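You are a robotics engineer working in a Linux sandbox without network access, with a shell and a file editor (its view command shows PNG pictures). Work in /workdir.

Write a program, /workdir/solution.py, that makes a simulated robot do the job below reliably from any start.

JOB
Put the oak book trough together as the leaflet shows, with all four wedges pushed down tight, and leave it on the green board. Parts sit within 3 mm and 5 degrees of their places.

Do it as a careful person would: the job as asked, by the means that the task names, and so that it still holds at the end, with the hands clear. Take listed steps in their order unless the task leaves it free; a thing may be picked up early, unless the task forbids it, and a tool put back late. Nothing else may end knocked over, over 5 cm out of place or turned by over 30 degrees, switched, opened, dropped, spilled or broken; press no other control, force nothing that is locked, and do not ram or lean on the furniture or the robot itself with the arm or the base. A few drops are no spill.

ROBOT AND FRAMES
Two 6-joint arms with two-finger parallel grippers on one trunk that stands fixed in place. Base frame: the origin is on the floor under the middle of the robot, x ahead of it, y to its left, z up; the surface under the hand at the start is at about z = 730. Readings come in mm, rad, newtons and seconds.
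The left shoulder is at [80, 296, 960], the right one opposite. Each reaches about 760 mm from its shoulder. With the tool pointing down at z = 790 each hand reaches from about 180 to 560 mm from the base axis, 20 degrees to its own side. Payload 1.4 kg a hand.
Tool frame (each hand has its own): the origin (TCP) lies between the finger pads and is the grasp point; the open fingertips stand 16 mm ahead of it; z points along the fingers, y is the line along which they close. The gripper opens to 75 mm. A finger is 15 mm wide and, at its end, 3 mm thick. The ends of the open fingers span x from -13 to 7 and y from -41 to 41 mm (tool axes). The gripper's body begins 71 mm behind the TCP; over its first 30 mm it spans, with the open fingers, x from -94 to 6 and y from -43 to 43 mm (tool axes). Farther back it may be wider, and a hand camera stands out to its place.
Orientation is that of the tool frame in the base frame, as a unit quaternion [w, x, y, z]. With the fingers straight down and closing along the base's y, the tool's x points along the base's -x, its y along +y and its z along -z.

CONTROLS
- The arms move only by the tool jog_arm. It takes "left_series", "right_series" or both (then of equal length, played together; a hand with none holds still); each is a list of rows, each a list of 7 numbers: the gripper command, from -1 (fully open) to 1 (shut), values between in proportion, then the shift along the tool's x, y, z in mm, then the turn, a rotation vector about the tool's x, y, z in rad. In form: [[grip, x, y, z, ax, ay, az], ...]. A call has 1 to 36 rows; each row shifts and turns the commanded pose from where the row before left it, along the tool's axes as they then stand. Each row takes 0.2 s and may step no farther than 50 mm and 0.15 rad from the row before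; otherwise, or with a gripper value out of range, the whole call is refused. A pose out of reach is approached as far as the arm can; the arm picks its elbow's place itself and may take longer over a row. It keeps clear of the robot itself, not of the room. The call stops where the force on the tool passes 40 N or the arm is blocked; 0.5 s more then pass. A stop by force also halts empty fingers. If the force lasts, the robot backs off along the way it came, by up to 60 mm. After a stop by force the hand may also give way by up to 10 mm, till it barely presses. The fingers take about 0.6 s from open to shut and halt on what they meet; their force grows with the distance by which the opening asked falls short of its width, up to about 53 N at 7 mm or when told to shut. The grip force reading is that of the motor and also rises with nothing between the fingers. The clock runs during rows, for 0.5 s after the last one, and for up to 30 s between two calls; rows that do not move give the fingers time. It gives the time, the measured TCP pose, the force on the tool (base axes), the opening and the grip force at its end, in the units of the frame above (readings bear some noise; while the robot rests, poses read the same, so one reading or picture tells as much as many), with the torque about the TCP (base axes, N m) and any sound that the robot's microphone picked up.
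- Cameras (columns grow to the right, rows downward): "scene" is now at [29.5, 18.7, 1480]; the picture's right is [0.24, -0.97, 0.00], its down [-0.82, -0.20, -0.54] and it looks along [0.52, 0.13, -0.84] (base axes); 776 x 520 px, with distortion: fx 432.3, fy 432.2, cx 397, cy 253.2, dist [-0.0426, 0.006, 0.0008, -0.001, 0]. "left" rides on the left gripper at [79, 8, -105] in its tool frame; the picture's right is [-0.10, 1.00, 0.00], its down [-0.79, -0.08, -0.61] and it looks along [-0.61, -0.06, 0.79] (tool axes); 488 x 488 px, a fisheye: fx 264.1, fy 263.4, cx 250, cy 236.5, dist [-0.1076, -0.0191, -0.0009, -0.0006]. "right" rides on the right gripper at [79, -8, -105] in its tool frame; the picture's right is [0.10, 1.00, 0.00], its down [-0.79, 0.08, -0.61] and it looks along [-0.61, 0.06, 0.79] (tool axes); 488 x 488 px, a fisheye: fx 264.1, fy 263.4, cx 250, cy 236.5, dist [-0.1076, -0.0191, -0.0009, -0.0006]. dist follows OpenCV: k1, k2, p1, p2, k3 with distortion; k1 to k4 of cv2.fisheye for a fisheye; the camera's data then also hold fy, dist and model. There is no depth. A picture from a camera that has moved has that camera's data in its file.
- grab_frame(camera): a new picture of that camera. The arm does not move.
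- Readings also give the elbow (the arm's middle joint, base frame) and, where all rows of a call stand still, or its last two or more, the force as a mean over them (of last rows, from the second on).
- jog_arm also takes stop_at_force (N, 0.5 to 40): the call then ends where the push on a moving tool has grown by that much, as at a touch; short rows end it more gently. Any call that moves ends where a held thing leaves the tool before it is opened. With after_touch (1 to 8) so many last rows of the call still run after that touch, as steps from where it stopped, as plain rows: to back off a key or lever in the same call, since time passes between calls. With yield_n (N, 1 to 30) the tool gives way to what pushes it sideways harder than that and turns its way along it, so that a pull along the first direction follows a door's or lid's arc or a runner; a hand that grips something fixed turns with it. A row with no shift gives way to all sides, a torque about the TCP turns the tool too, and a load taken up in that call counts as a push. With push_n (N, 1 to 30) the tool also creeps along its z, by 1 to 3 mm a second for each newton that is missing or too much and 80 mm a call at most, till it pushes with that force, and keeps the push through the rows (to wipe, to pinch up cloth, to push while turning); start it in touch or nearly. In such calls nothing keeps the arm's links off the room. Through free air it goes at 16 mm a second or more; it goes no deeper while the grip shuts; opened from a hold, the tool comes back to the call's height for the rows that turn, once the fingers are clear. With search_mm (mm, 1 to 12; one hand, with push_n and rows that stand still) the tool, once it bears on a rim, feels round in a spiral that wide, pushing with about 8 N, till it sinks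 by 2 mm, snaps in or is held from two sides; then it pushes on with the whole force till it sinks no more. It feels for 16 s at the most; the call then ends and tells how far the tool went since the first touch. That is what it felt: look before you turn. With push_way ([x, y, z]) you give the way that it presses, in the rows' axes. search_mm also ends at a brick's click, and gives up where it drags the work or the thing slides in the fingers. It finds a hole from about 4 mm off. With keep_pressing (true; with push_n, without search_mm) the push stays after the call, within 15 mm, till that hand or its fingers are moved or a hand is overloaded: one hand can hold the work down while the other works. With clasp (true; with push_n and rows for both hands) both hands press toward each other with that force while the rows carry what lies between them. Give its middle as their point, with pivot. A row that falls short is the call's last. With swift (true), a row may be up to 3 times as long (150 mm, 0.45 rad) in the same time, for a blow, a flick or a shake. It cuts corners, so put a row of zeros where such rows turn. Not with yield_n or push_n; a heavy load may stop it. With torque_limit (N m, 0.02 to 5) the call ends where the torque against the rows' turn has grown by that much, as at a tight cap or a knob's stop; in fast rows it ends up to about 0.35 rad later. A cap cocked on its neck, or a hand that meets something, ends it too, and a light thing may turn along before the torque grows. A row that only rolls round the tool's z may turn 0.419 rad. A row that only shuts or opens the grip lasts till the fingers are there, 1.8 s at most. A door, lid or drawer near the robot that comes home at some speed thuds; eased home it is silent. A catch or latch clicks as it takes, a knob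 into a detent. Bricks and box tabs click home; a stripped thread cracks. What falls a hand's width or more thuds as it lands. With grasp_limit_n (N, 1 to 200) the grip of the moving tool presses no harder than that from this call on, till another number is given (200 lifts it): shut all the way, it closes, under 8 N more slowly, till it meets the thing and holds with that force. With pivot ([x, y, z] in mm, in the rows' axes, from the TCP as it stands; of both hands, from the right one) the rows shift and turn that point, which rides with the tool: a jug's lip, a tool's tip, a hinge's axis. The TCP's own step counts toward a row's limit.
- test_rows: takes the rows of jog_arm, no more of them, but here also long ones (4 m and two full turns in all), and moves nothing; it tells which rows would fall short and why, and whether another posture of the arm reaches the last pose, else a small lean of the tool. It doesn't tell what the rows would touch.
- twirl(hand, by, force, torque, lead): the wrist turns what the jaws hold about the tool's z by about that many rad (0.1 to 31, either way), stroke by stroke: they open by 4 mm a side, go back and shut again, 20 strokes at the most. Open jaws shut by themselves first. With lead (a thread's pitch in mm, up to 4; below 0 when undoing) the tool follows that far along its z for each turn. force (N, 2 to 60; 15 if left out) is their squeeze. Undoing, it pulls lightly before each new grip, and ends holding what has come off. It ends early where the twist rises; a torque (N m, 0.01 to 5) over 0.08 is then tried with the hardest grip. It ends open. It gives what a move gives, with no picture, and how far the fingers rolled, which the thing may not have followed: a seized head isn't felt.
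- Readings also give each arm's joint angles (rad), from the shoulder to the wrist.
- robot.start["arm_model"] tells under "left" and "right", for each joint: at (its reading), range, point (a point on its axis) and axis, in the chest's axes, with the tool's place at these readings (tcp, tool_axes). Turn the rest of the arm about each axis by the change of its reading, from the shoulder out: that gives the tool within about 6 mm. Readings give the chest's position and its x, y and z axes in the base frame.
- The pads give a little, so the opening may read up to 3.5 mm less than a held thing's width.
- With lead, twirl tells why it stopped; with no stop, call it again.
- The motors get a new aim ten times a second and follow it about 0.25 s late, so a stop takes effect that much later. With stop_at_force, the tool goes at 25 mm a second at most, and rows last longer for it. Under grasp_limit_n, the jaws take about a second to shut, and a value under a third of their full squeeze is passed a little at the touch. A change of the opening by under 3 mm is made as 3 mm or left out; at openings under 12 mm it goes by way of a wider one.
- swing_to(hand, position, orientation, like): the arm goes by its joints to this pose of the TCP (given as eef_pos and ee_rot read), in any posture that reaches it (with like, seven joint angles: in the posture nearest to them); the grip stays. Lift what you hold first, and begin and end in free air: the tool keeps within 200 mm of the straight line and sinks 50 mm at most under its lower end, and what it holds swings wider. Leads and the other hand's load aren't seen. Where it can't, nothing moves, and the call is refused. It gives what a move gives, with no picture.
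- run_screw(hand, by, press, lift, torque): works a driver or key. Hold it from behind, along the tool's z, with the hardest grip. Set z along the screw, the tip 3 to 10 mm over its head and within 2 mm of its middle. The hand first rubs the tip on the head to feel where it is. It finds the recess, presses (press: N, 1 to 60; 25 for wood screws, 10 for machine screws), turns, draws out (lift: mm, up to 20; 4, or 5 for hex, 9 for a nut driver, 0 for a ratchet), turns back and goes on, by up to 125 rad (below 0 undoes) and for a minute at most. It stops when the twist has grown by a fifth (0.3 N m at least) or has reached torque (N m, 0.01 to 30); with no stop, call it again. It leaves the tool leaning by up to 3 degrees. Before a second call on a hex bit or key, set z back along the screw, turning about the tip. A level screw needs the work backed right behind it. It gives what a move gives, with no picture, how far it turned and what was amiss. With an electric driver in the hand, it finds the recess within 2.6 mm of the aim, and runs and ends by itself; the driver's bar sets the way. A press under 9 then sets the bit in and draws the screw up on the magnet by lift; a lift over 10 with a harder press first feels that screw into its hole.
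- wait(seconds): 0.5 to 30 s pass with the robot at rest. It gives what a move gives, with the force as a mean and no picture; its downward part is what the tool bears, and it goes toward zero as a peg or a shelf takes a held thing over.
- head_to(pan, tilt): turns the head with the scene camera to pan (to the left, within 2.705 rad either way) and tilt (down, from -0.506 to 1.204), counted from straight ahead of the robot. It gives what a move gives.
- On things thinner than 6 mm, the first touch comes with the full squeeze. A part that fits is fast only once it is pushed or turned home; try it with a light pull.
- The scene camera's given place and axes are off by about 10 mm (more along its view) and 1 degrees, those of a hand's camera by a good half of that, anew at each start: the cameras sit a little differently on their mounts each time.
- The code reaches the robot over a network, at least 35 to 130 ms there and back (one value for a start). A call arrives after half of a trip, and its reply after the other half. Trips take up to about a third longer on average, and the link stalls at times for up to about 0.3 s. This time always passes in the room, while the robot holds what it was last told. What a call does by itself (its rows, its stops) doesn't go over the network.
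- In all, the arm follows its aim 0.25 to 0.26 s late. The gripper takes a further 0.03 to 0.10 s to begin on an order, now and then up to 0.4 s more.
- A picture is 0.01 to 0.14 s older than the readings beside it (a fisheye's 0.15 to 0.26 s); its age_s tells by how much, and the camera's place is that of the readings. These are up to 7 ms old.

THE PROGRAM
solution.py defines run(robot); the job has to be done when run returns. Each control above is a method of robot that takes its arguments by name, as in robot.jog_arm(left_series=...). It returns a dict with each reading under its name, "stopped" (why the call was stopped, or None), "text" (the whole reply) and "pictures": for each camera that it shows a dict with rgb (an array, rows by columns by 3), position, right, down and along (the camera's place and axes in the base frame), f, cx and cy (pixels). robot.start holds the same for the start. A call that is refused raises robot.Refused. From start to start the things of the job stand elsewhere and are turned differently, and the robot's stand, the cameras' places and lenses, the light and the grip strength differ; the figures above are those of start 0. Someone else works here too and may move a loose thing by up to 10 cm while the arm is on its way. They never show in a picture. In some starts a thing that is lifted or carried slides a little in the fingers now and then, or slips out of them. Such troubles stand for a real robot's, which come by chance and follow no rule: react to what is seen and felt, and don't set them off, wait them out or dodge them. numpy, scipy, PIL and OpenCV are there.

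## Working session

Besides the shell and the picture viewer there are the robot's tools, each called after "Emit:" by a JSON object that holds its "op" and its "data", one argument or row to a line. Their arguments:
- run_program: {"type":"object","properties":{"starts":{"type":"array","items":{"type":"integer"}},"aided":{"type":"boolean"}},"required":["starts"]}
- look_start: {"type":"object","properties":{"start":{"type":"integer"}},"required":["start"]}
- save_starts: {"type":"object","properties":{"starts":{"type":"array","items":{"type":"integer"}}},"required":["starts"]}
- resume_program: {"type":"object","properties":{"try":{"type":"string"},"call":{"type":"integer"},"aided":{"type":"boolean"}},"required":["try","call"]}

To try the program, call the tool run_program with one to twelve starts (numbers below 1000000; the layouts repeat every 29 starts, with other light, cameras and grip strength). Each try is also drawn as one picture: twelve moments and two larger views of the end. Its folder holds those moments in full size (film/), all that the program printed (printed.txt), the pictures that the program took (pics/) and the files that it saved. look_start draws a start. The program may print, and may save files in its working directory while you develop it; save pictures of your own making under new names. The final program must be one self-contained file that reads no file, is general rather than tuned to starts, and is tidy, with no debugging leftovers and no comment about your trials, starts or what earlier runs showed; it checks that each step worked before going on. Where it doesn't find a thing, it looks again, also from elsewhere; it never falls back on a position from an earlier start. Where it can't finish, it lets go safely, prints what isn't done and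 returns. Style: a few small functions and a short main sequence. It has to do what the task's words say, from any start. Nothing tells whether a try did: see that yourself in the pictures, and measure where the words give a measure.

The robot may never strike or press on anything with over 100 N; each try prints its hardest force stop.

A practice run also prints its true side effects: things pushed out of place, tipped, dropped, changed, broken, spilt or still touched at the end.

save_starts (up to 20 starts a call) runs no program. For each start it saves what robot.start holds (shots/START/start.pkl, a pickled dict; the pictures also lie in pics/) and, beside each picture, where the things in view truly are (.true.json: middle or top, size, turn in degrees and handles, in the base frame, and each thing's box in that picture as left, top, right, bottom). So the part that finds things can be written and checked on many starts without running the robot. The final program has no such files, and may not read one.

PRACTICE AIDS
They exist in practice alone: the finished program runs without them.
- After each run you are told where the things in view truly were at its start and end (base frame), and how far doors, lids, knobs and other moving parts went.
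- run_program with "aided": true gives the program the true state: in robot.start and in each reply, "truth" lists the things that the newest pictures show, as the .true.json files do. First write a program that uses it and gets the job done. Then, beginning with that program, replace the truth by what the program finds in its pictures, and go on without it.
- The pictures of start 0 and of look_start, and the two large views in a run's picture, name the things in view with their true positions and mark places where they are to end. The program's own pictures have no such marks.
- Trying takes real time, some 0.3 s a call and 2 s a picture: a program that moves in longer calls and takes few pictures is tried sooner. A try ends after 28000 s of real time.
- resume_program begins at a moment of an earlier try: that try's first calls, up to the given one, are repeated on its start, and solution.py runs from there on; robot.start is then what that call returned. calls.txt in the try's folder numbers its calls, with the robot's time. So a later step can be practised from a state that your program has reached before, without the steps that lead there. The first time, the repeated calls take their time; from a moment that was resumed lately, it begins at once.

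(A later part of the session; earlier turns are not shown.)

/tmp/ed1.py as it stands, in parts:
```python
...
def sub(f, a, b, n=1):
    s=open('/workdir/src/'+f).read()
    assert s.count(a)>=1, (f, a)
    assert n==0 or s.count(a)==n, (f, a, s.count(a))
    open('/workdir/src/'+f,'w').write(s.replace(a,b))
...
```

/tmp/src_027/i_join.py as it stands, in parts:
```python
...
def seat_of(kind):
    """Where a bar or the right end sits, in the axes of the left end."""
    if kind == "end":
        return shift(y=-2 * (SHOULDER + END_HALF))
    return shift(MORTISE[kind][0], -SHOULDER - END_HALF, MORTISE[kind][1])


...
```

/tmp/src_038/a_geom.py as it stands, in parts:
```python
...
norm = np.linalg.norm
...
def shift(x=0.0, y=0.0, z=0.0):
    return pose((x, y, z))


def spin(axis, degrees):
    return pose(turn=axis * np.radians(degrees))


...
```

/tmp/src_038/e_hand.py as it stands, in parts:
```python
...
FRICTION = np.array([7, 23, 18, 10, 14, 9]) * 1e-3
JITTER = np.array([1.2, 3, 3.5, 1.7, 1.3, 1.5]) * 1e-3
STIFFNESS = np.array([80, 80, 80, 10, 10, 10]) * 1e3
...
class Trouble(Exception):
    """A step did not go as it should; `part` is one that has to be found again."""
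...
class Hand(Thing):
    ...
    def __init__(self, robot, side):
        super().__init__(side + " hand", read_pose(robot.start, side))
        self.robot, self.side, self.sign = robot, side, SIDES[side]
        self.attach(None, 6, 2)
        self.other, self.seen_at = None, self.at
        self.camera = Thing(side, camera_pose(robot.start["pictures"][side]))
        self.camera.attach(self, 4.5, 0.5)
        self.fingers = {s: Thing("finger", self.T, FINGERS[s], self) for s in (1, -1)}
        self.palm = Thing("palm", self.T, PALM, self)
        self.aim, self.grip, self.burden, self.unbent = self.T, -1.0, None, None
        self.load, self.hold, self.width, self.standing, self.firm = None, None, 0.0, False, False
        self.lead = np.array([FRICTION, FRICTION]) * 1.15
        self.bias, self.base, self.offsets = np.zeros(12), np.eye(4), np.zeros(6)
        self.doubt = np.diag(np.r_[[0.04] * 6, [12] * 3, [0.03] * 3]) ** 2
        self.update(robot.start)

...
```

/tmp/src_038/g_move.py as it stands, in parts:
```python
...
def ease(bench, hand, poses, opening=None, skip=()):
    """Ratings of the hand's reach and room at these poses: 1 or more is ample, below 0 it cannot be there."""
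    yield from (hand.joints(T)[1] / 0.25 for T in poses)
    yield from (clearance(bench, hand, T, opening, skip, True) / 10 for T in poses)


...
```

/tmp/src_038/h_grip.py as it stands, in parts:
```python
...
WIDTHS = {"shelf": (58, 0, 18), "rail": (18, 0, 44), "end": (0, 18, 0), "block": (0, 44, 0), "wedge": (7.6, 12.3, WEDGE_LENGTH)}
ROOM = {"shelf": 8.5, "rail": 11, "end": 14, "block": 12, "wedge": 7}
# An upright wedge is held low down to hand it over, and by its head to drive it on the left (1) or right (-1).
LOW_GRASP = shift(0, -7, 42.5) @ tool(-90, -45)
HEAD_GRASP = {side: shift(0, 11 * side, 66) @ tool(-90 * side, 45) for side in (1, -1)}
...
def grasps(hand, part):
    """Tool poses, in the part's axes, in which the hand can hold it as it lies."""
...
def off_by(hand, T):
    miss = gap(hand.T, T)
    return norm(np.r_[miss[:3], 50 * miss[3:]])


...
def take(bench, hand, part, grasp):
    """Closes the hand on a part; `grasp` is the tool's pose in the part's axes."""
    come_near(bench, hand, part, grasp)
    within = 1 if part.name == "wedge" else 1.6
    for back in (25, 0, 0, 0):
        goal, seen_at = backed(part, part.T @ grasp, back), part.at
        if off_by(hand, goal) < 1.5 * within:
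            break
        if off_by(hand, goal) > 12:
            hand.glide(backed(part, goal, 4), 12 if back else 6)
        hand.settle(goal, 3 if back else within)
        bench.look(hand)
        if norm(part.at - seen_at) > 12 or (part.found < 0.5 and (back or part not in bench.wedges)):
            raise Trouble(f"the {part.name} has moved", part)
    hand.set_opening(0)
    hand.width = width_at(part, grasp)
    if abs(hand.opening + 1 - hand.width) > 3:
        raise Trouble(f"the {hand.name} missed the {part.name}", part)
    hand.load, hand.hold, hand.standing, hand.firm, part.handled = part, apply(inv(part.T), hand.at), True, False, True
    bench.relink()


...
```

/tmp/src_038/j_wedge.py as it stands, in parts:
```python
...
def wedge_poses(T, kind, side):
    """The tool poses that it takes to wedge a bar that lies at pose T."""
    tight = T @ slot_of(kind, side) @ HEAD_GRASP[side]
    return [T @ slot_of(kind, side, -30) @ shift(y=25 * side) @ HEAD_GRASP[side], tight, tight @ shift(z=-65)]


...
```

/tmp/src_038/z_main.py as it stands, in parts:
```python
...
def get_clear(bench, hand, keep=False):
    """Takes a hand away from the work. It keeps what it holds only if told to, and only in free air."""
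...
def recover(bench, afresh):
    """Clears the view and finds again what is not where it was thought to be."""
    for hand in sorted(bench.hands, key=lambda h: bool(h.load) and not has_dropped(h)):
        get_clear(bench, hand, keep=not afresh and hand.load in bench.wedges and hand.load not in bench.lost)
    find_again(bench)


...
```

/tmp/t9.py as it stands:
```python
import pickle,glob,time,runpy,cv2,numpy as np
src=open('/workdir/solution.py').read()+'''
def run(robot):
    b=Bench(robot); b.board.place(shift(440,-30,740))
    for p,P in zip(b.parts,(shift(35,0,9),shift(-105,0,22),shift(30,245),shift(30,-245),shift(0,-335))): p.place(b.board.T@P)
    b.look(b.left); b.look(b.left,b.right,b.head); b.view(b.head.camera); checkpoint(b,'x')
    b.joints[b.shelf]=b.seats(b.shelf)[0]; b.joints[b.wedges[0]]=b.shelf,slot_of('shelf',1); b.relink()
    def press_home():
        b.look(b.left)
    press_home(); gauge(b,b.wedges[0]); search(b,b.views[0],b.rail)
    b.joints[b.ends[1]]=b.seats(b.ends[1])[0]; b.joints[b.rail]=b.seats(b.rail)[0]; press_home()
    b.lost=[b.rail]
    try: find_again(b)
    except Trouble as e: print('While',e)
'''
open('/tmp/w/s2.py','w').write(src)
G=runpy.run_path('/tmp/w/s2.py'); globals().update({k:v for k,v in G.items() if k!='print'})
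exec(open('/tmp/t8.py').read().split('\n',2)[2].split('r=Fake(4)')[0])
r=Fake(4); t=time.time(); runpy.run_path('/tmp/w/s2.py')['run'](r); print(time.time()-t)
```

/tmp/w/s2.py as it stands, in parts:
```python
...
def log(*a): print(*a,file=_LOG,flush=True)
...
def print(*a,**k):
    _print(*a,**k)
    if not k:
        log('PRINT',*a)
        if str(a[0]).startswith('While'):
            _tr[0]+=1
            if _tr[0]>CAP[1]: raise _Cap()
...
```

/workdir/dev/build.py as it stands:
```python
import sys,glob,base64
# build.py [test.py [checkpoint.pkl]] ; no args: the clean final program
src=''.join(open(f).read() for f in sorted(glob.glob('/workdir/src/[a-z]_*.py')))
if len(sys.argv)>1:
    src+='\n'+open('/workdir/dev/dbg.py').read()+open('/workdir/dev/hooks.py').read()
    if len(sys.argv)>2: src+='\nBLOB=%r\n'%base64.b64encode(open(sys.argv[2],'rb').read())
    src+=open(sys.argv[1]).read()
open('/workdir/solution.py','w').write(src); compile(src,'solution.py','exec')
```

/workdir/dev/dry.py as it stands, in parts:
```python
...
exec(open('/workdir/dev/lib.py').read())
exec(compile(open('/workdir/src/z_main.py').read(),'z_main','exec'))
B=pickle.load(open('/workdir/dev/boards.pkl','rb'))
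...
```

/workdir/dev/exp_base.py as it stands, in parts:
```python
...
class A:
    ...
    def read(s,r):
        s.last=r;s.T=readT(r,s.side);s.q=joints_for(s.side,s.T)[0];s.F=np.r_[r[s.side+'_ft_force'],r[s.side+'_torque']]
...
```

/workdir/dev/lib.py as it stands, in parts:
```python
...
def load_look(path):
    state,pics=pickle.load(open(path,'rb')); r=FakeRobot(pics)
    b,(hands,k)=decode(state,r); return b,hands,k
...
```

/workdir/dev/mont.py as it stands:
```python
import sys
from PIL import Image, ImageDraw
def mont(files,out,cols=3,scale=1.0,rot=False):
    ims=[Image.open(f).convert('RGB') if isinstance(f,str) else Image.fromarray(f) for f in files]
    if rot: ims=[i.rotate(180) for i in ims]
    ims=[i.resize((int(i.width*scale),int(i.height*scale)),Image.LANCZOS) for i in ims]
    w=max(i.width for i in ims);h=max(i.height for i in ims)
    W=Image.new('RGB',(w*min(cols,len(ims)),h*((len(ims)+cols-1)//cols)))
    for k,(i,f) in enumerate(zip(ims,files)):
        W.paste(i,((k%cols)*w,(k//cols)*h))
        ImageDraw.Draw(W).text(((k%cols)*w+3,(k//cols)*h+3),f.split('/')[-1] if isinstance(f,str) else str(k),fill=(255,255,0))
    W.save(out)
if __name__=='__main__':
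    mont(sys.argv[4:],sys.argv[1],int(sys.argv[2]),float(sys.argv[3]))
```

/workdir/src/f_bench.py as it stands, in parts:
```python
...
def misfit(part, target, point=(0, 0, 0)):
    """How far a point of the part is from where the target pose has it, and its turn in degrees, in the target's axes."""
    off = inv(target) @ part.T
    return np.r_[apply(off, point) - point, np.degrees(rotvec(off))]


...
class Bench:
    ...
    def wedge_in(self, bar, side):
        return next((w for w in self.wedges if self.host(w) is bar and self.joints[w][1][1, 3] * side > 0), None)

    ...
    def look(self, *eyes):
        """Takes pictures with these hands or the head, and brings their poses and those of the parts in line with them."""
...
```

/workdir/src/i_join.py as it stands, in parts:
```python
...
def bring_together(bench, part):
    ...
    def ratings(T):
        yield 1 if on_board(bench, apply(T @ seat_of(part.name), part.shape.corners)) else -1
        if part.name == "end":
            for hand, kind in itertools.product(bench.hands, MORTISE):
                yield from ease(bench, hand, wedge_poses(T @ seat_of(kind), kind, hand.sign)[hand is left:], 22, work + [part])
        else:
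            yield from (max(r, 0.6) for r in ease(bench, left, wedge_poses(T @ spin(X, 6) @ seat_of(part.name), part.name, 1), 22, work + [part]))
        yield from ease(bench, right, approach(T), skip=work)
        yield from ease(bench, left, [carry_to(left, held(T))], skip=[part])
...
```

```bash
cd /workdir; sed -n 478,560p runs/038_start118/log.txt | cut -c1-200; sed -n 1,200p dev/lib.py | head -80
```

```text
    push 9.1 moved [-0.89  1.25 -4.19] 
  look 140 t=775 (0.2s) 0.91 r[ 0.6 -0.6  0.3  0.  -0.   0. ] s1.00/47 r0.93/61 e0.90/208 w0.69/29 w0.84/19
       tilt -0.6 s L-0.0 [ 0.4 -2.3] R-0.3 r L-0.2 [ 0.1 -2.4] R0.5 ws+1 -0.7 ws-1 -0.2 wr+1 -2.0 wr-1 -0.1
    push 14.1 moved [-0.31  0.01 -4.3 ] 
  look 141 t=779 (0.2s) 0.89 r[ 0.3 -0.2  0.2 -0.  -0.  -0. ] s1.00/47 r0.97/58 e0.88/210 w0.63/30 w0.90/20
       tilt -0.6 s L0.0 [ 0.5 -2.5] R-0.3 r L-0.2 [ 0.1 -2.6] R-0.1 ws+1 -0.7 ws-1 -0.1 wr+1 -2.0 wr-1 -4.3
release right hand
  look 142 t=784 (0.2s) 0.90 r[-1.6  1.1 -0.7 -0.   0.1  0.2] s1.00/39 r0.85/62 e0.92/188 e0.91/23 w0.84/25 w0.76/33
       tilt -0.5 s L-0.0 [ 0.5 -2.6] R-0.1 r L-0.2 [ 0.1 -2.8] R0.1 ws+1 -0.7 ws-1 -0.1 wr+1 -2.0 wr-1 -2.0
checkpoint 7 t= 783.6
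fasten left hand shelf
take left hand wedge
  choose come_near  1.00 (0.0s)
  look 143 t=794 (0.3s) 0.93 l[-2.9  3.5  1.2  0.1  0.5 -0.3] s0.98/48 r0.94/36 e0.78/18 e0.93/182 w0.77/35 w0.94/33
       tilt -0.1 s L0.2 [-1.5 -0.5] R0.0 r L0.0 [-2.  -0.6] R0.3 ws+1 -0.7 ws-1 -0.1 wr+1 -1.9 wr-1 -2.0
    gauge 0.5 0.80/35
  look 144 t=797 (0.2s) 0.95 l[-1.6 -1.   0.9 -0.2  0.2  0. ] s1.00/59 r0.88/49 e0.97/207 w0.79/43 w0.97/29
  look 145 t=808 (0.3s) 0.91 l[-1.   6.1  0.6 -0.2 -0.1  0.4] s1.00/60 r0.90/51 e0.92/211 w0.57/42 w1.00/31
  look 146 t=819 (0.3s) 0.91 l[-0.9  4.3 -0.4  0.1 -0.1  0.1] s1.00/64 r0.86/50 e0.93/193 w0.50/40 w1.00/30
  look 147 t=829 (0.3s) 0.95 l[-1.1  4.  -0.   0.  -0.1 -0.1] s1.00/61 r0.96/48 e0.98/193 w0.61/41 w1.00/32
PRINT While wedging the shelf on the left: the left hand missed the wedge
recover False
park left hand
park right hand
find_again
search shelf
    found True 0.96 [375.15  81.19 778.66  -0.28  -0.24  10.18]
search end
    found True 0.88 [418.08 -33.05 739.94   0.02  -0.1   10.3 ]
search end
    found True 0.96 [375.49 201.98 739.1    0.13  -0.13  10.53]
search wedge
    found False 0.00 [351.69 211.81 742.54  -3.47  -0.32  10.19]
  choose viewpoints [ 296.66  237.69  930.      3.36 -169.97    0.29] 0.90 (0.0s)
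  look 148 t=852 (0.3s) 0.95 l[  8.7 -23.6  -5.2  -0.   -4.5   1.1] s0.99/138 r0.96/79 e0.99/93 e0.92/66 b1.00/56 w0.87/15 w0.69/13
search wedge
    found True 0.94 [350.59 210.8  742.63  -3.43  -0.27  10.56]
fasten left hand shelf
take left hand wedge
  choose come_near  1.00 (0.0s)
  look 149 t=859 (0.2s) 0.94 l[-2.9 -0.9 -2.3 -0.2  0.9  0.1] s0.98/49 r0.97/40 e0.94/18 e0.95/172 w0.61/36 w1.00/26
       tilt -0.0 s L0.0 [-1.3 -0.4] R1.4 r L0.4 [-1.7 -0.6] R2.1 ws+1 0.3 ws-1 -0.1 wr+1 -2.1 wr-1 -2.0
    gauge -1.0 0.76/34
  look 150 t=862 (0.2s) 0.94 l[-0.3  0.   0.5  0.  -0.1  0.2] s1.00/62 r0.91/47 e0.98/204 w0.53/38 w1.00/28
  look 151 t=873 (0.2s) 0.95 l[-0.7  6.3 -0.2 -0.  -0.2  0.2] s1.00/61 r0.98/47 e0.98/189 w0.57/40 w1.00/25
  look 152 t=884 (0.3s) 0.94 l[-0.8  4.7 -0.  -0.1 -0.1 -0. ] s1.00/59 r1.00/48 e0.95/188 w0.62/40 w0.97/29
  look 153 t=894 (0.2s) 0.94 l[-1.3  4.3 -0.1 -0.1 -0.1  0. ] s0.98/63 r1.00/48 e0.98/182 w0.68/47 w1.00/28
PRINT While wedging the shelf on the left: the left hand missed the wedge
recover True
park left hand
park right hand
find_again
search shelf
    found True 0.95 [390.    53.33 778.34  -0.07  -0.28   7.82]
search rail
    found True 0.87 [455.1   61.69 844.67  -0.13  -0.52   7.74]
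search end
    found True 0.94 [428.1  -62.74 739.17   0.02  -0.17   7.98]
search end
    found True 0.94 [395.55 173.56 739.19   0.1   -0.39   7.97]
search wedge
    found False 0.00 [371.8  184.73 741.28  -3.35  -0.2    7.91]
  choose viewpoints [ 296.66  237.69  930.      3.36 -169.97    0.29] 0.91 (0.0s)
  look 154 t=911 (0.3s) 0.95 l[  8.  -17.4  -2.    0.4  -3.3   0.5] s0.99/118 r0.97/94 e1.00/69 e0.98/46 b1.00/52
search wedge
    found False 0.00 [371.19 183.82 741.31  -3.5    0.12   7.84]
park left hand
  choose viewpoints [ 315.22 -231.94  930.      3.36 -169.97    0.29] 0.92 (0.0s)
  look 155 t=921 (0.3s) 0.92 r[-3.1 -2.9  4.4  0.2  0.4  0.6] s0.93/87 r0.93/69 e0.91/65 e0.97/60 b1.00/76 w0.75/16
search wedge
    found False 0.00 [371.   185.79 741.34  -3.5    0.02   8.04]
park right hand
  choose viewpoints [ 299.03  177.74  930.      3.36 -169.97    0.29] 0.77 (0.0s)
  look 156 t=931 (0.3s) 0.93 l[ 0.9 -0.2  0.3  0.1 -0.  -0.1] s0.97/117 r0.94/50 e0.99/74 e0.83/46 b1.00/63
search wedge
    found True 0.90 [370.93 183.37 740.97  -3.57   0.21   7.92]
fasten left hand shelf
take left hand wedge
  choose come_near  1.00 (0.0s)
  look 157 t=938 (0.2s) 0.94 l[-4.2 -1.  -2.8 -0.4  0.8  0.1] s0.90/48 r0.95/40 e0.98/162 w0.66/38 w1.00/30
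       tilt 0.1 s L-0.6 [-2.2 -0.1] R1.1 r L0.6 [-2.6 -0.4] R1.2 ws+1 -1.0 ws-1 -0.1 wr+1 -2.1 wr-1 -2.0
    gauge 2.0 0.72/39
  look 158 t=943 (0.2s) 0.93 l[ 1.   1.2  0.7 -0.  -0.   0.3] s1.00/59 r0.87/47 e0.98/191 w0.57/40 w0.96/28
import glob, pickle, sys, json, time
sys.path.insert(0,'/workdir/dev')
from mont import mont
for _f in sorted(glob.glob('/workdir/src/[a-y]_*.py'))+['/workdir/dev/dbg.py','/workdir/dev/calib.py']:
    exec(compile(open(_f).read(),_f,'exec'))
def truth_things(tr):
    out=[]
    for t in tr:
        k={'green board':'board','trough shelf':'shelf','trough rail':'rail','trough end':'end','dark wedge':'wedge','wedge block':'block'}.get(t['name'])
        if k:
            c=np.array(t.get('centre',t.get('top')),float); c[2]={'board':740,'shelf':749,'rail':762,'end':740,'wedge':745,'block':740}[k]
            out.append(Thing(k,pose(c,[0,0,np.radians(t['yaw']+90)]),SHAPES[k]))
    return out
class FakeRobot:
    def __init__(s,pics): s.pics={n:{**p,'rgb':cv2.imdecode(p['rgb'],1)} for n,p in pics}
    def grab_frame(s,camera): return {'pictures':s.pics}
def load_look(path):
    state,pics=pickle.load(open(path,'rb')); r=FakeRobot(pics)
    b,(hands,k)=decode(state,r); return b,hands,k
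def draw(b,hands,out='/tmp/a.png',scale=2,crop=None):
    ims=[overlay(b.view(getattr(h,'camera',h)),[b.board]+b.parts,b.blockers(),scale)[::-1,::-1] for h in hands]
    if crop: ims=[im[crop[1]*scale:crop[3]*scale,crop[0]*scale:crop[2]*scale] for im in ims]
    mont([np.ascontiguousarray(i) for i in ims],out,2)
```

```bash
cd /workdir; cat > /tmp/j118.py <<'E'
exec(open('/workdir/dev/lib.py').read())
np.set_printoptions(precision=1,suppress=True,linewidth=200)
R='/workdir/runs/038_start118/'
for k in (143,144,145,146,149,150,151,157,158,159,160):
    b,hands,kw=load_look(R+'k%03d.pkl'%k)
    h=b.left; w=b.wedge_in(b.shelf,1)
    g=w.T@HEAD_GRASP[1]
    pre=misfit(h,g)
    b.look(*hands)
    g=w.T@HEAD_GRASP[1]
    print(k,'pre',pre,'post',misfit(h,g),'lead',h.lead[0]*1e3,h.lead[1]*1e3)
rows=[l.split() for l in open(R+'joints.txt') if l.startswith('left')]
for r in rows:
    t=float(r[1])
    if 790<t<812 or 858<t<875 or 937<t<950:
        a=np.array(r[2:8],float); q=np.array(r[8:14],float)
        print(t,'q',(q*1e3).round(0),'aim-q',((a-q)*1e3).round(0),np.array(r[14:17],float))
E
OMP_NUM_THREADS=1 python3 /tmp/j118.py
```

```text
143 pre [  2.7  -2.3 -64.3  -0.3   0.4   0. ] post [  5.5  -2.  -69.    0.4   0.5   0.1] lead [ 4.  23.9 24.4 22.4 14.3 17.4] [17.5 30.  17.  18.9 35.  21.8]
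144 pre [  0.1  -0.2 -25.4  -0.6  -0.9   0.7] post [ -1.   -1.9 -25.6  -0.5  -1.1   0.5] lead [ 6.8 23.9 23.1 22.4 14.3 16.8] [17.5 30.  18.3 14.  30.9 21.8]
145 pre [-2.7 -3.3 -2.3 -0.3 -1.8 -0.4] post [  4.   -9.8 -11.1  -1.7  -2.   -1.4] lead [17.5 57.5 23.1 22.4 35.  12.8] [17.5 30.  18.3 25.  30.9 22.5]
146 pre [-1.4 -2.1 -3.2  0.3 -1.6 -0.4] post [  5.1  -9.4 -10.3  -0.9  -1.5  -1.3] lead [17.5 57.5 23.1 22.4 35.  12.8] [17.5 30.  18.3 25.  30.9 22.5]
149 pre [  7.3  -5.3 -61.    0.8   1.2  -0.8] post [  9.   -7.6 -58.5   1.5   1.   -1.7] lead [17.5 57.5 23.1 22.4 35.  12.3] [17.5 30.  18.3 25.  23.6 22.5]
150 pre [ -0.3   0.2 -24.4  -0.   -0.1   1.2] post [ -0.6  -0.1 -24.5  -0.3  -0.1   1.1] lead [14.5 57.5 23.1 22.4 35.  14.7] [17.5 27.1 24.1 17.  27.  22.5]
151 pre [-0.1 -2.6 -3.1  1.1 -1.1 -0.8] post [  6.9  -7.8 -11.1  -0.   -1.   -1.5] lead [17.5 57.5 23.1 22.4 35.  13.8] [17.5 27.1 19.3 25.  20.9 21.9]
157 pre [  8.7  -4.9 -60.1   0.9   1.2  -1.1] post [ 11.2  -7.8 -57.1   1.5   0.8  -2. ] lead [17.5 57.5 22.6 22.4 35.  11.2] [17.5 26.7 19.8 25.  19.3 22.5]
158 pre [  2.6   0.  -24.3  -0.2  -0.2   0.2] post [  3.1   1.3 -25.6  -0.7  -0.2  -0.2] lead [12.8 57.5 18.1 22.4 35.  15.7] [15.4 34.8 24.3 17.  23.8 22.5]
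159 pre [ 0.4  0.1  1.  -0.3 -0.6 -0.1] post [ 0.1 -0.   1.  -0.5 -0.6  0.2] lead [11.3 57.5 18.1 25.  35.  16.8] [13.3 36.1 24.3 14.6 28.5 19.4]
160 pre [ 0.2  0.1  0.9 -0.4 -0.7  0.2] post [ 0.2  0.1  0.9 -0.4 -0.7  0.2] lead [11.3 57.5 18.1 25.  35.  16.8] [13.3 36.1 24.3 14.6 28.5 19.4]
792.4 q [ -331.   184.  2288.   795.   761. -1733.] aim-q [ -3.   5. -15.  19. -13. -11.] [ 0.5 -0.9  0.3]
793.9 q [ -332.   184.  2288.   796.   761. -1741.] aim-q [ -2.   4. -15.  18. -13.  -4.] [-0.2 -1.4 -0.1]
796.3 q [ -201.   215.  2363.   568.   759. -1546.] aim-q [ -1.  -3. -14.   5. -10.   5.] [ 0.1  1.1 -1.6]
797.4 q [ -196.   215.  2367.   533.   741. -1537.] aim-q [-1. -2. -2.  8. -1. -2.] [2.5 0.7 0.5]
799.6 q [ -143.   234.  2405.   432.   747. -1435.] aim-q [ 11.  21. -17. -20.   9.  -3.] [-5.1  3.8  5.4]
800.6 q [ -142.   237.  2404.   429.   745. -1439.] aim-q [ 14.  17.   2. -48.  -0.  -8.] [-2.3  7.   8.8]
801.7 q [ -134.   242.  2407.   406.   737. -1443.] aim-q [  8.  17.  -1. -27.   8.  -4.] [-1.3  3.8  6. ]
802.8 q [ -131.   245.  2406.   395.   736. -1431.] aim-q [  6.  16.   2. -25.  12.  -7.] [-1.5  2.6  5.9]
803.8 q [ -130.   246.  2407.   393.   736. -1430.] aim-q [  6.  19.   1. -24.  16.  -4.] [-2.9  3.4  7.8]
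804.9 q [ -131.   247.  2407.   391.   733. -1428.] aim-q [  8.  20.   1. -23.  19.  -5.] [-1.7  3.5  7.2]
805.9 q [ -130.   248.  2409.   387.   733. -1424.] aim-q [  6.  20.   0. -21.  18.  -7.] [-2.   2.7  7. ]
807.0 q [ -131.   250.  2407.   388.   732. -1426.] aim-q [  6.  17.   3. -24.  19.  -5.] [-2.1  2.8  6.7]
808.0 q [ -131.   250.  2409.   385.   730. -1426.] aim-q [  6.  18.  -0. -19.  19.  -7.] [-1.8  4.   7.7]
810.1 q [  -94.   283.  2351.   420.   745. -1418.] aim-q [  8.  14.  -3. -13.  20.  -4.] [-1.8  2.8  4.7]
811.2 q [  -92.   283.  2353.   414.   746. -1419.] aim-q [ 10.  23.   0. -23.   9. -10.] [-3.9  4.5  9. ]
859.2 q [ -177.   276.  2193.   737.   777. -1585.] aim-q [ -4.  -2. -14.   9. -17.  -7.] [-1.4 -1.3  0.2]
861.4 q [  -86.   314.  2256.   531.   775. -1470.] aim-q [ -1.  -8. -11.  -0.  -9.   8.] [-0.9 -0.3 -1.3]
862.4 q [  -76.   300.  2255.   502.   761. -1461.] aim-q [-4. 14. -7. 13. -1. -0.] [-1.1 -0.5  1.2]
864.7 q [  -47.   333.  2281.   440.   765. -1372.] aim-q [ 22.  19.  -8. -44.   6.  -3.] [-4.   6.3  8. ]
865.8 q [  -33.   353.  2264.   429.   748. -1381.] aim-q [ 12.  11.   6. -33.  12. -13.] [-0.2  4.5  6.2]
866.8 q [  -32.   353.  2264.   428.   749. -1384.] aim-q [ 10.  18.   1. -28.  10.  -9.] [-1.9  4.2  7.7]
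867.9 q [  -32.   353.  2264.   425.   748. -1383.] aim-q [ 10.  18.   1. -25.  11. -10.] [-1.9  4.2  7. ]
868.9 q [  -33.   354.  2264.   425.   747. -1387.] aim-q [ 11.  17.   1. -26.  13.  -5.] [-0.1  4.9  6.9]
870.0 q [  -33.   356.  2262.   426.   746. -1391.] aim-q [ 10.  15.   3. -28.  12.  -2.] [-2.3  3.5  5.9]
871.1 q [  -32.   356.  2264.   422.   745. -1390.] aim-q [  9.  16.  -0. -21.  12.  -4.] [-0.9  3.3  7.9]
872.1 q [  -32.   358.  2261.   423.   745. -1391.] aim-q [  9.  14.   4. -24.  13.  -1.] [-1.1  3.9  8.6]
873.2 q [  -32.   358.  2262.   421.   745. -1386.] aim-q [ 11.  11.   1. -17.  19.  -4.] [0.8 4.9 7.2]
938.3 q [  -81.   356.  2101.   703.   769. -1503.] aim-q [ -3.  -7. -11.   7. -15. -10.] [ 1.  -0.2  0.1]
940.5 q [    4.   369.  2149.   524.   769. -1395.] aim-q [ 0. -2. -8.  1.  5.  7.] [-3.5 -0.7  0.2]
941.6 q [   16.   366.  2156.   489.   766. -1382.] aim-q [-7.  8. -7. 14. -1. -6.] [ 2.1 -0.4  1. ]
942.6 q [    9.   366.  2154.   490.   767. -1375.] aim-q [ 1.  1. -0.  0.  3.  4.] [1.3 0.7 1.9]
944.9 q [   65.   410.  2181.   390.   778. -1314.] aim-q [  1.  -3. -13.   9.   3.   5.] [-1.7 -0.9  0.7]
946.0 q [   75.   406.  2183.   370.   773. -1306.] aim-q [-4.  6. -4.  1. -1. -0.] [-0.4  0.3  2.1]
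947.2 q [   69.   407.  2182.   356.   771. -1297.] aim-q [ 1.  6. -1.  6.  1. -1.] [1.1 0.7 1.9]
948.2 q [   71.   408.  2182.   357.   766. -1293.] aim-q [-0.  6. -2.  7.  3.  0.] [ 0.2 -0.4  1.5]
949.3 q [   72.   407.  2183.   360.   767. -1291.] aim-q [-1.  9. -3.  4.  1. -3.] [-0.3 -0.1  2. ]
```

```bash
cd /workdir; cat > /tmp/j2.py <<'E'
exec(open('/workdir/dev/lib.py').read())
import re,os
np.set_printoptions(precision=1,suppress=True,linewidth=200)
out=[]
for R in sorted(glob.glob('/workdir/runs/038_start11[0-9]'))+['/workdir/runs/038_start120']:
    cur=None
    for l in open(R+'/log.txt'):
        if l.startswith('take'): cur=l.split(); n=0
        elif not l.startswith(' ') and not l.startswith('search'): cur=None
        elif cur and l.startswith('  look'):
            k=int(l.split()[1]); n+=1
            if n<3: continue
            b,hands,kw=load_look(R+'/k%03d.pkl'%k); h=hands[0]
            cand=[p for p in b.parts if p.name==cur[3]]
            def best():
                return min((norm((p.T@g)[:3,3]-h.at),off_by(h,p.T@g)) for p in cand for g in list(grasps(h,p))+([HEAD_GRASP[1],HEAD_GRASP[-1]] if p.name=='wedge' else []))
            a=best()
            if a[0]>14: continue
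            b.look(*hands); c=best()
            out.append((c[0],c[1],a[0],R[-3:],k,cur[1],cur[3]))
out.sort(reverse=True)
for o in out[:22]: print('%.1f %.1f pre %.1f'%o[:3],*o[3:])
print(len(out),np.percentile([o[0] for o in out],[50,90,97]))
E
OMP_NUM_THREADS=1 timeout 560 python3 /tmp/j2.py; grep -n ", 22\b" src/*.py | cut -c1-140
```

```text
15.3 15.5 pre 4.9 118 145 left wedge
15.2 15.3 pre 4.0 118 151 left wedge
15.1 15.2 pre 4.2 118 152 left wedge
15.0 15.0 pre 4.2 118 153 left wedge
14.9 15.0 pre 4.1 118 146 left wedge
14.8 14.9 pre 4.1 118 147 left wedge
3.6 3.7 pre 1.4 113 16 left end
2.4 2.5 pre 1.1 110 49 left wedge
2.4 2.6 pre 1.1 117 103 left end
2.4 2.4 pre 1.4 119 102 right end
2.4 2.5 pre 1.6 113 33 right block
2.3 2.3 pre 0.9 120 136 right wedge
2.3 2.4 pre 1.5 119 61 right rail
2.3 2.3 pre 1.4 120 53 left end
2.3 2.3 pre 1.4 116 96 right end
2.2 2.2 pre 1.4 120 99 left end
2.2 2.2 pre 1.5 119 103 right end
2.1 2.2 pre 1.2 111 41 left wedge
2.0 2.0 pre 1.5 111 24 right block
1.9 2.0 pre 1.3 111 94 right end
1.9 2.0 pre 0.6 120 149 left wedge
1.8 1.9 pre 1.5 113 62 right rail
200 [1.1 1.9 4. ]
src/b_kit.py:13:BODY = {"shelf": (29.0, 9.0), "rail": (9.0, 22.0)}
src/b_kit.py:41:    "block": Shape([box((-85, 85), (-22, 22), (0, 30))], colour="pale"),
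src/b_kit.py:58:    middle, lean = (np.interp(depth, (8, 22, TIGHT), values) for values in ((135.5, 136.6, 135.35), (7, 2, 3.2)))
src/b_kit.py:64:              ((15, -6, 1.3), (-5, -22.5, 4.8), (-14, -28, 6.5), (-37, -43, 16), (-51.5, -57, 22), (-64, -57, 22))]
src/b_kit.py:71:                           ((16, -7, 3), (6, -15, 4), (-5, -24, 5), (-15, -33, 7), (-26, -44, 12), (-38, -58, 17), (-52, -98
src/h_grip.py:29:        return [spin(Z, turn) @ LOW_GRASP for turn in (0, 180)] if up[2] > 0.7 else pinches(part, 22, (0, 180), (0, 20, -20
src/i_join.py:79:                yield from ease(bench, hand, wedge_poses(T @ seat_of(kind), kind, hand.sign)[hand is left:], 22, work + [pa
src/i_join.py:81:            yield from (max(r, 0.6) for r in ease(bench, left, wedge_poses(T @ spin(X, 6) @ seat_of(part.name), part.name, 
src/j_wedge.py:26:            yield from ease(bench, right, [P, P @ shift(z=-65), shift(z=40) @ P], 22, block.family())
src/j_wedge.py:44:        return ease(bench, left, wedge_poses(T @ inv(end.T) @ bar.T, bar.name, 1), 22, end.lineage()[-1].family())
src/j_wedge.py:64:        yield from ease(bench, taker, [T @ grasp, T @ grasp @ shift(z=-65)], 22, [wedge])
```

```bash
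cd /workdir; python3 dev/mont.py /tmp/a.png 2 0.6 runs/038_start118/v144_left.jpg runs/038_start118/v145_left.jpg runs/038_start118/v150_left.jpg runs/038_start118/v151_left.jpg
```

```text
(no output)
```

View /tmp/a.png

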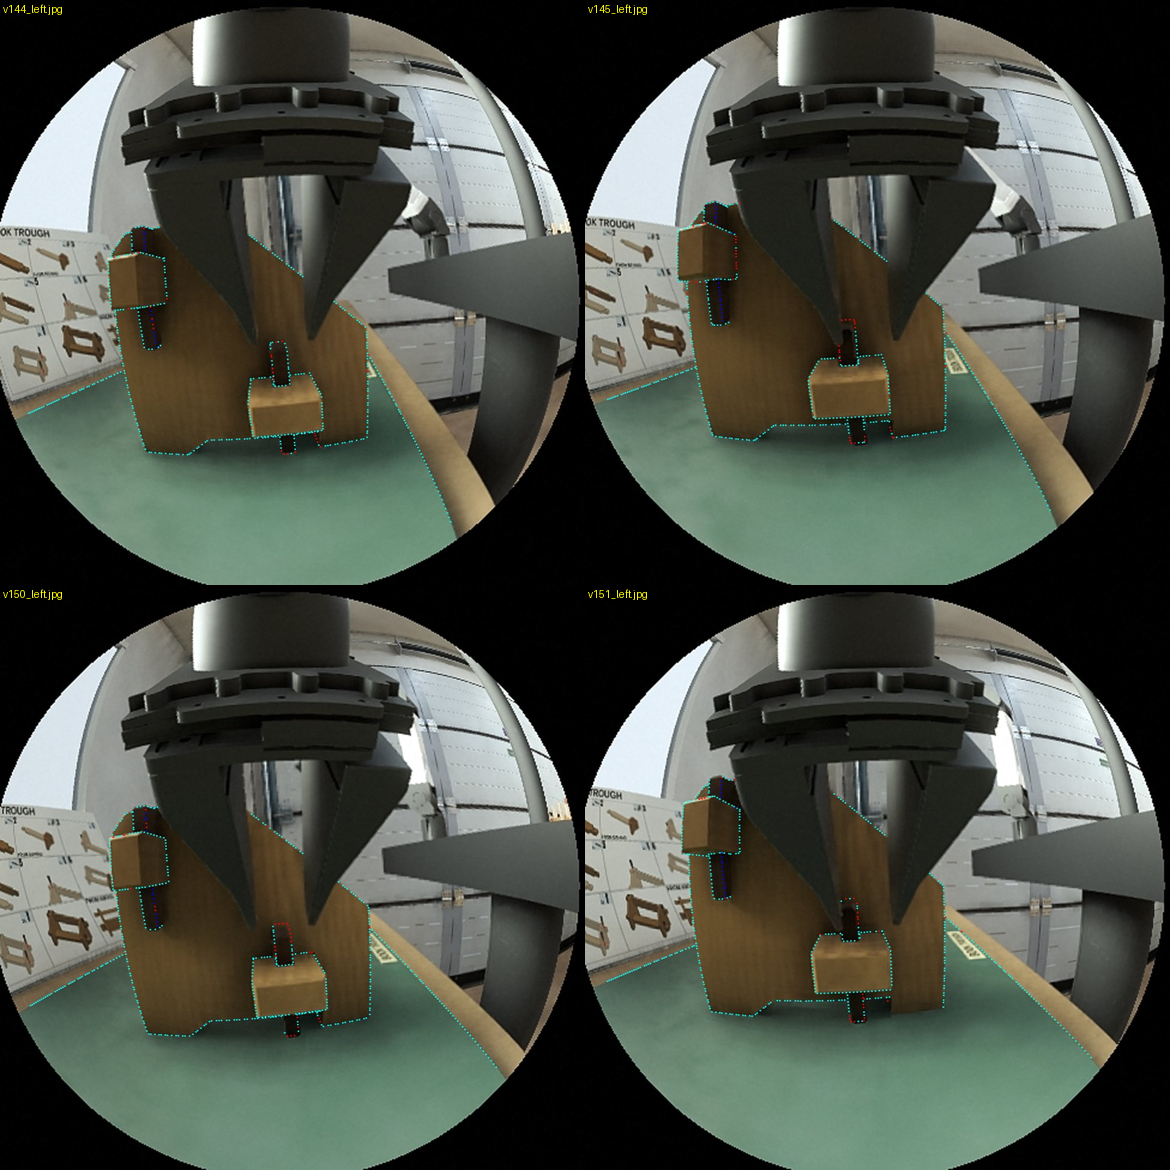

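```bash
cd /workdir; cat /tmp/ed1.py; cat > /tmp/e40.py <<'E'
exec(open('/tmp/ed1.py').read())
sub('h_grip.py','"block": 12, "wedge": 7}\n','"block": 12, "wedge": 10}\nWEDGE_OPENING = WIDTHS["wedge"][0] + 2 * ROOM["wedge"]\n')
sub('i_join.py','[hand is left:], 22, work','[hand is left:], WEDGE_OPENING, work')
sub('i_join.py','''            yield from (max(r, 0.6) for r in ease(bench, left, wedge_poses(T @ spin(X, 6) @ seat_of(part.name), part.name, 1), 22, work + [part]))
''','''            poses = wedge_poses(T @ spin(X, 6) @ seat_of(part.name), part.name, 1)
            yield from (max(r, 0.6) for r in ease(bench, left, poses, WEDGE_OPENING, work + [part]))
''')
sub('j_wedge.py','shift(z=40) @ P], 22,','shift(z=40) @ P], WEDGE_OPENING,')
sub('j_wedge.py','bar.name, 1), 22,','bar.name, 1), WEDGE_OPENING,')
sub('j_wedge.py','shift(z=-65)], 22, [wedge])','shift(z=-65)], WEDGE_OPENING, [wedge])')
sub('h_grip.py','12 if back else 6)','12 if back else 4)')
sub('h_grip.py','''            raise Trouble(f"the {part.name} has moved", part)
''','''            raise Trouble(f"the {part.name} has moved", part)
        if not back and off_by(hand, part.T @ grasp) > 11:
            raise Trouble(f"the {hand.name} does not get round the {part.name}")
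''')
sub('h_grip.py','missed the {part.name}", part)','missed the {part.name}", None if part in bench.joints else part)')
sub('e_hand.py','''        self.lead = np.array([FRICTION, FRICTION]) * 1.15
''','''        self.lead = FIRST_LEAD.copy()
''')
sub('e_hand.py','''JITTER =''','''FIRST_LEAD = 1.15 * np.array([FRICTION, FRICTION])
JITTER =''')
sub('z_main.py','''        get_clear(bench, hand, keep=not''','''        hand.lead = FIRST_LEAD.copy()
        get_clear(bench, hand, keep=not''')
E
python3 /tmp/e40.py; grep -n "WEDGE_OPENING\|FIRST_LEAD" src/*.py | cut -c1-170; cat dev/dryall.sh
```

```text
import re
def sub(f, a, b, n=1):
    s=open('/workdir/src/'+f).read()
    assert s.count(a)>=1, (f, a)
    assert n==0 or s.count(a)==n, (f, a, s.count(a))
    open('/workdir/src/'+f,'w').write(s.replace(a,b))
def cut(f, start, end, new):
    s=open('/workdir/src/'+f).read()
    i=s.index(start); j=s.index(end,i) if end else len(s)
    open('/workdir/src/'+f,'w').write(s[:i]+new+s[j:])
src/e_hand.py:6:FIRST_LEAD = 1.15 * np.array([FRICTION, FRICTION])
src/e_hand.py:39:        self.lead = FIRST_LEAD.copy()
src/h_grip.py:8:WEDGE_OPENING = WIDTHS["wedge"][0] + 2 * ROOM["wedge"]
src/i_join.py:79:                yield from ease(bench, hand, wedge_poses(T @ seat_of(kind), kind, hand.sign)[hand is left:], WEDGE_OPENING, work + [part])
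src/i_join.py:82:            yield from (max(r, 0.6) for r in ease(bench, left, poses, WEDGE_OPENING, work + [part]))
src/j_wedge.py:26:            yield from ease(bench, right, [P, P @ shift(z=-65), shift(z=40) @ P], WEDGE_OPENING, block.family())
src/j_wedge.py:44:        return ease(bench, left, wedge_poses(T @ inv(end.T) @ bar.T, bar.name, 1), WEDGE_OPENING, end.lineage()[-1].family())
src/j_wedge.py:64:        yield from ease(bench, taker, [T @ grasp, T @ grasp @ shift(z=-65)], WEDGE_OPENING, [wedge])
src/z_main.py:46:        hand.lead = FIRST_LEAD.copy()
cd /workdir
python3 dev/dry.py 0 1 2 3 4 5 6 7 8 9 10 11 12 13 14 > /tmp/d1.txt 2>&1 &  python3 dev/dry.py 15 16 17 18 19 20 21 22 23 24 25 26 27 28 > /tmp/d2.txt 2>&1; wait; cat /tmp/d1.txt /tmp/d2.txt
```

```bash
cd /workdir; export OMP_NUM_THREADS=1; cat /tmp/cap.py; python3 dev/build.py /tmp/cap.py; (cd /tmp/w && timeout 100 python3 /tmp/t9.py 2>&1 | tail -5); timeout 470 bash dev/dryall.sh | cut -c1-170
```

```text
CAP[:]=[1500,5]
5.690041542053223
0 [432. 170.] t=803 pics=189 cpu=26 rail 28 push l reach 0.40 trunk -7
1 [445. -56.] t=818 pics=189 cpu=17 rail 28 
2 [438.  33.] t=829 pics=190 cpu=27 rail 28 
3 [432.  81.] t=797 pics=183 cpu=24 rail 28 
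4 [444. -24.] t=814 pics=188 cpu=18 rail 28 
5 [437. -40.] t=818 pics=189 cpu=19 rail 28 
6 [397. 122.] t=805 pics=181 cpu=24 rail 28 
7 [435.   4.] t=820 pics=190 cpu=19 rail 28 
8 [532.  78.] t=869 pics=204 cpu=21 rail 28 
9 [424. 134.] t=804 pics=190 cpu=23 rail 28 push l reach 0.63 trunk -2
10 [437.  39.] t=828 pics=190 cpu=28 rail 28 
11 [530. 100.] t=881 pics=202 cpu=23 rail 28 
12 [442. -38.] t=817 pics=188 cpu=17 rail 28 
13 [433.  46.] t=795 pics=183 cpu=26 rail 28 
14 [436. 107.] t=802 pics=188 cpu=23 rail 28 
15 [382.  92.] t=795 pics=187 cpu=29 rail 28 
16 [483.   5.] t=817 pics=190 cpu=18 rail 28 
17 [527. 102.] t=872 pics=204 cpu=21 rail 28 
18 [475.  84.] t=795 pics=186 cpu=22 rail 28 
19 [440. 127.] t=808 pics=191 cpu=23 rail 28 
20 [393.   1.] t=784 pics=181 cpu=25 rail 28 choose draw_wedge 0.39
21 [481.  29.] t=826 pics=190 cpu=26 rail 28 
22 [492. -42.] t=819 pics=190 cpu=15 rail 28 
23 [526. 162.] t=840 pics=197 cpu=24 rail 40 choose bring_together 0.49; choose bring_together 0.42
24 [431. 126.] t=804 pics=188 cpu=29 rail 28 push l reach 0.63 trunk 3; push l reach 0.54 trunk 0; push l reach 0.54 trunk 1
25 [481. -55.] t=819 pics=190 cpu=16 rail 28 
26 [526. 117.] t=874 pics=204 cpu=23 rail 28 
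27 [392.  64.] t=795 pics=184 cpu=27 rail 28 push l reach 0.55 trunk 1
28 [435.   4.] t=820 pics=190 cpu=17 rail 28 
```

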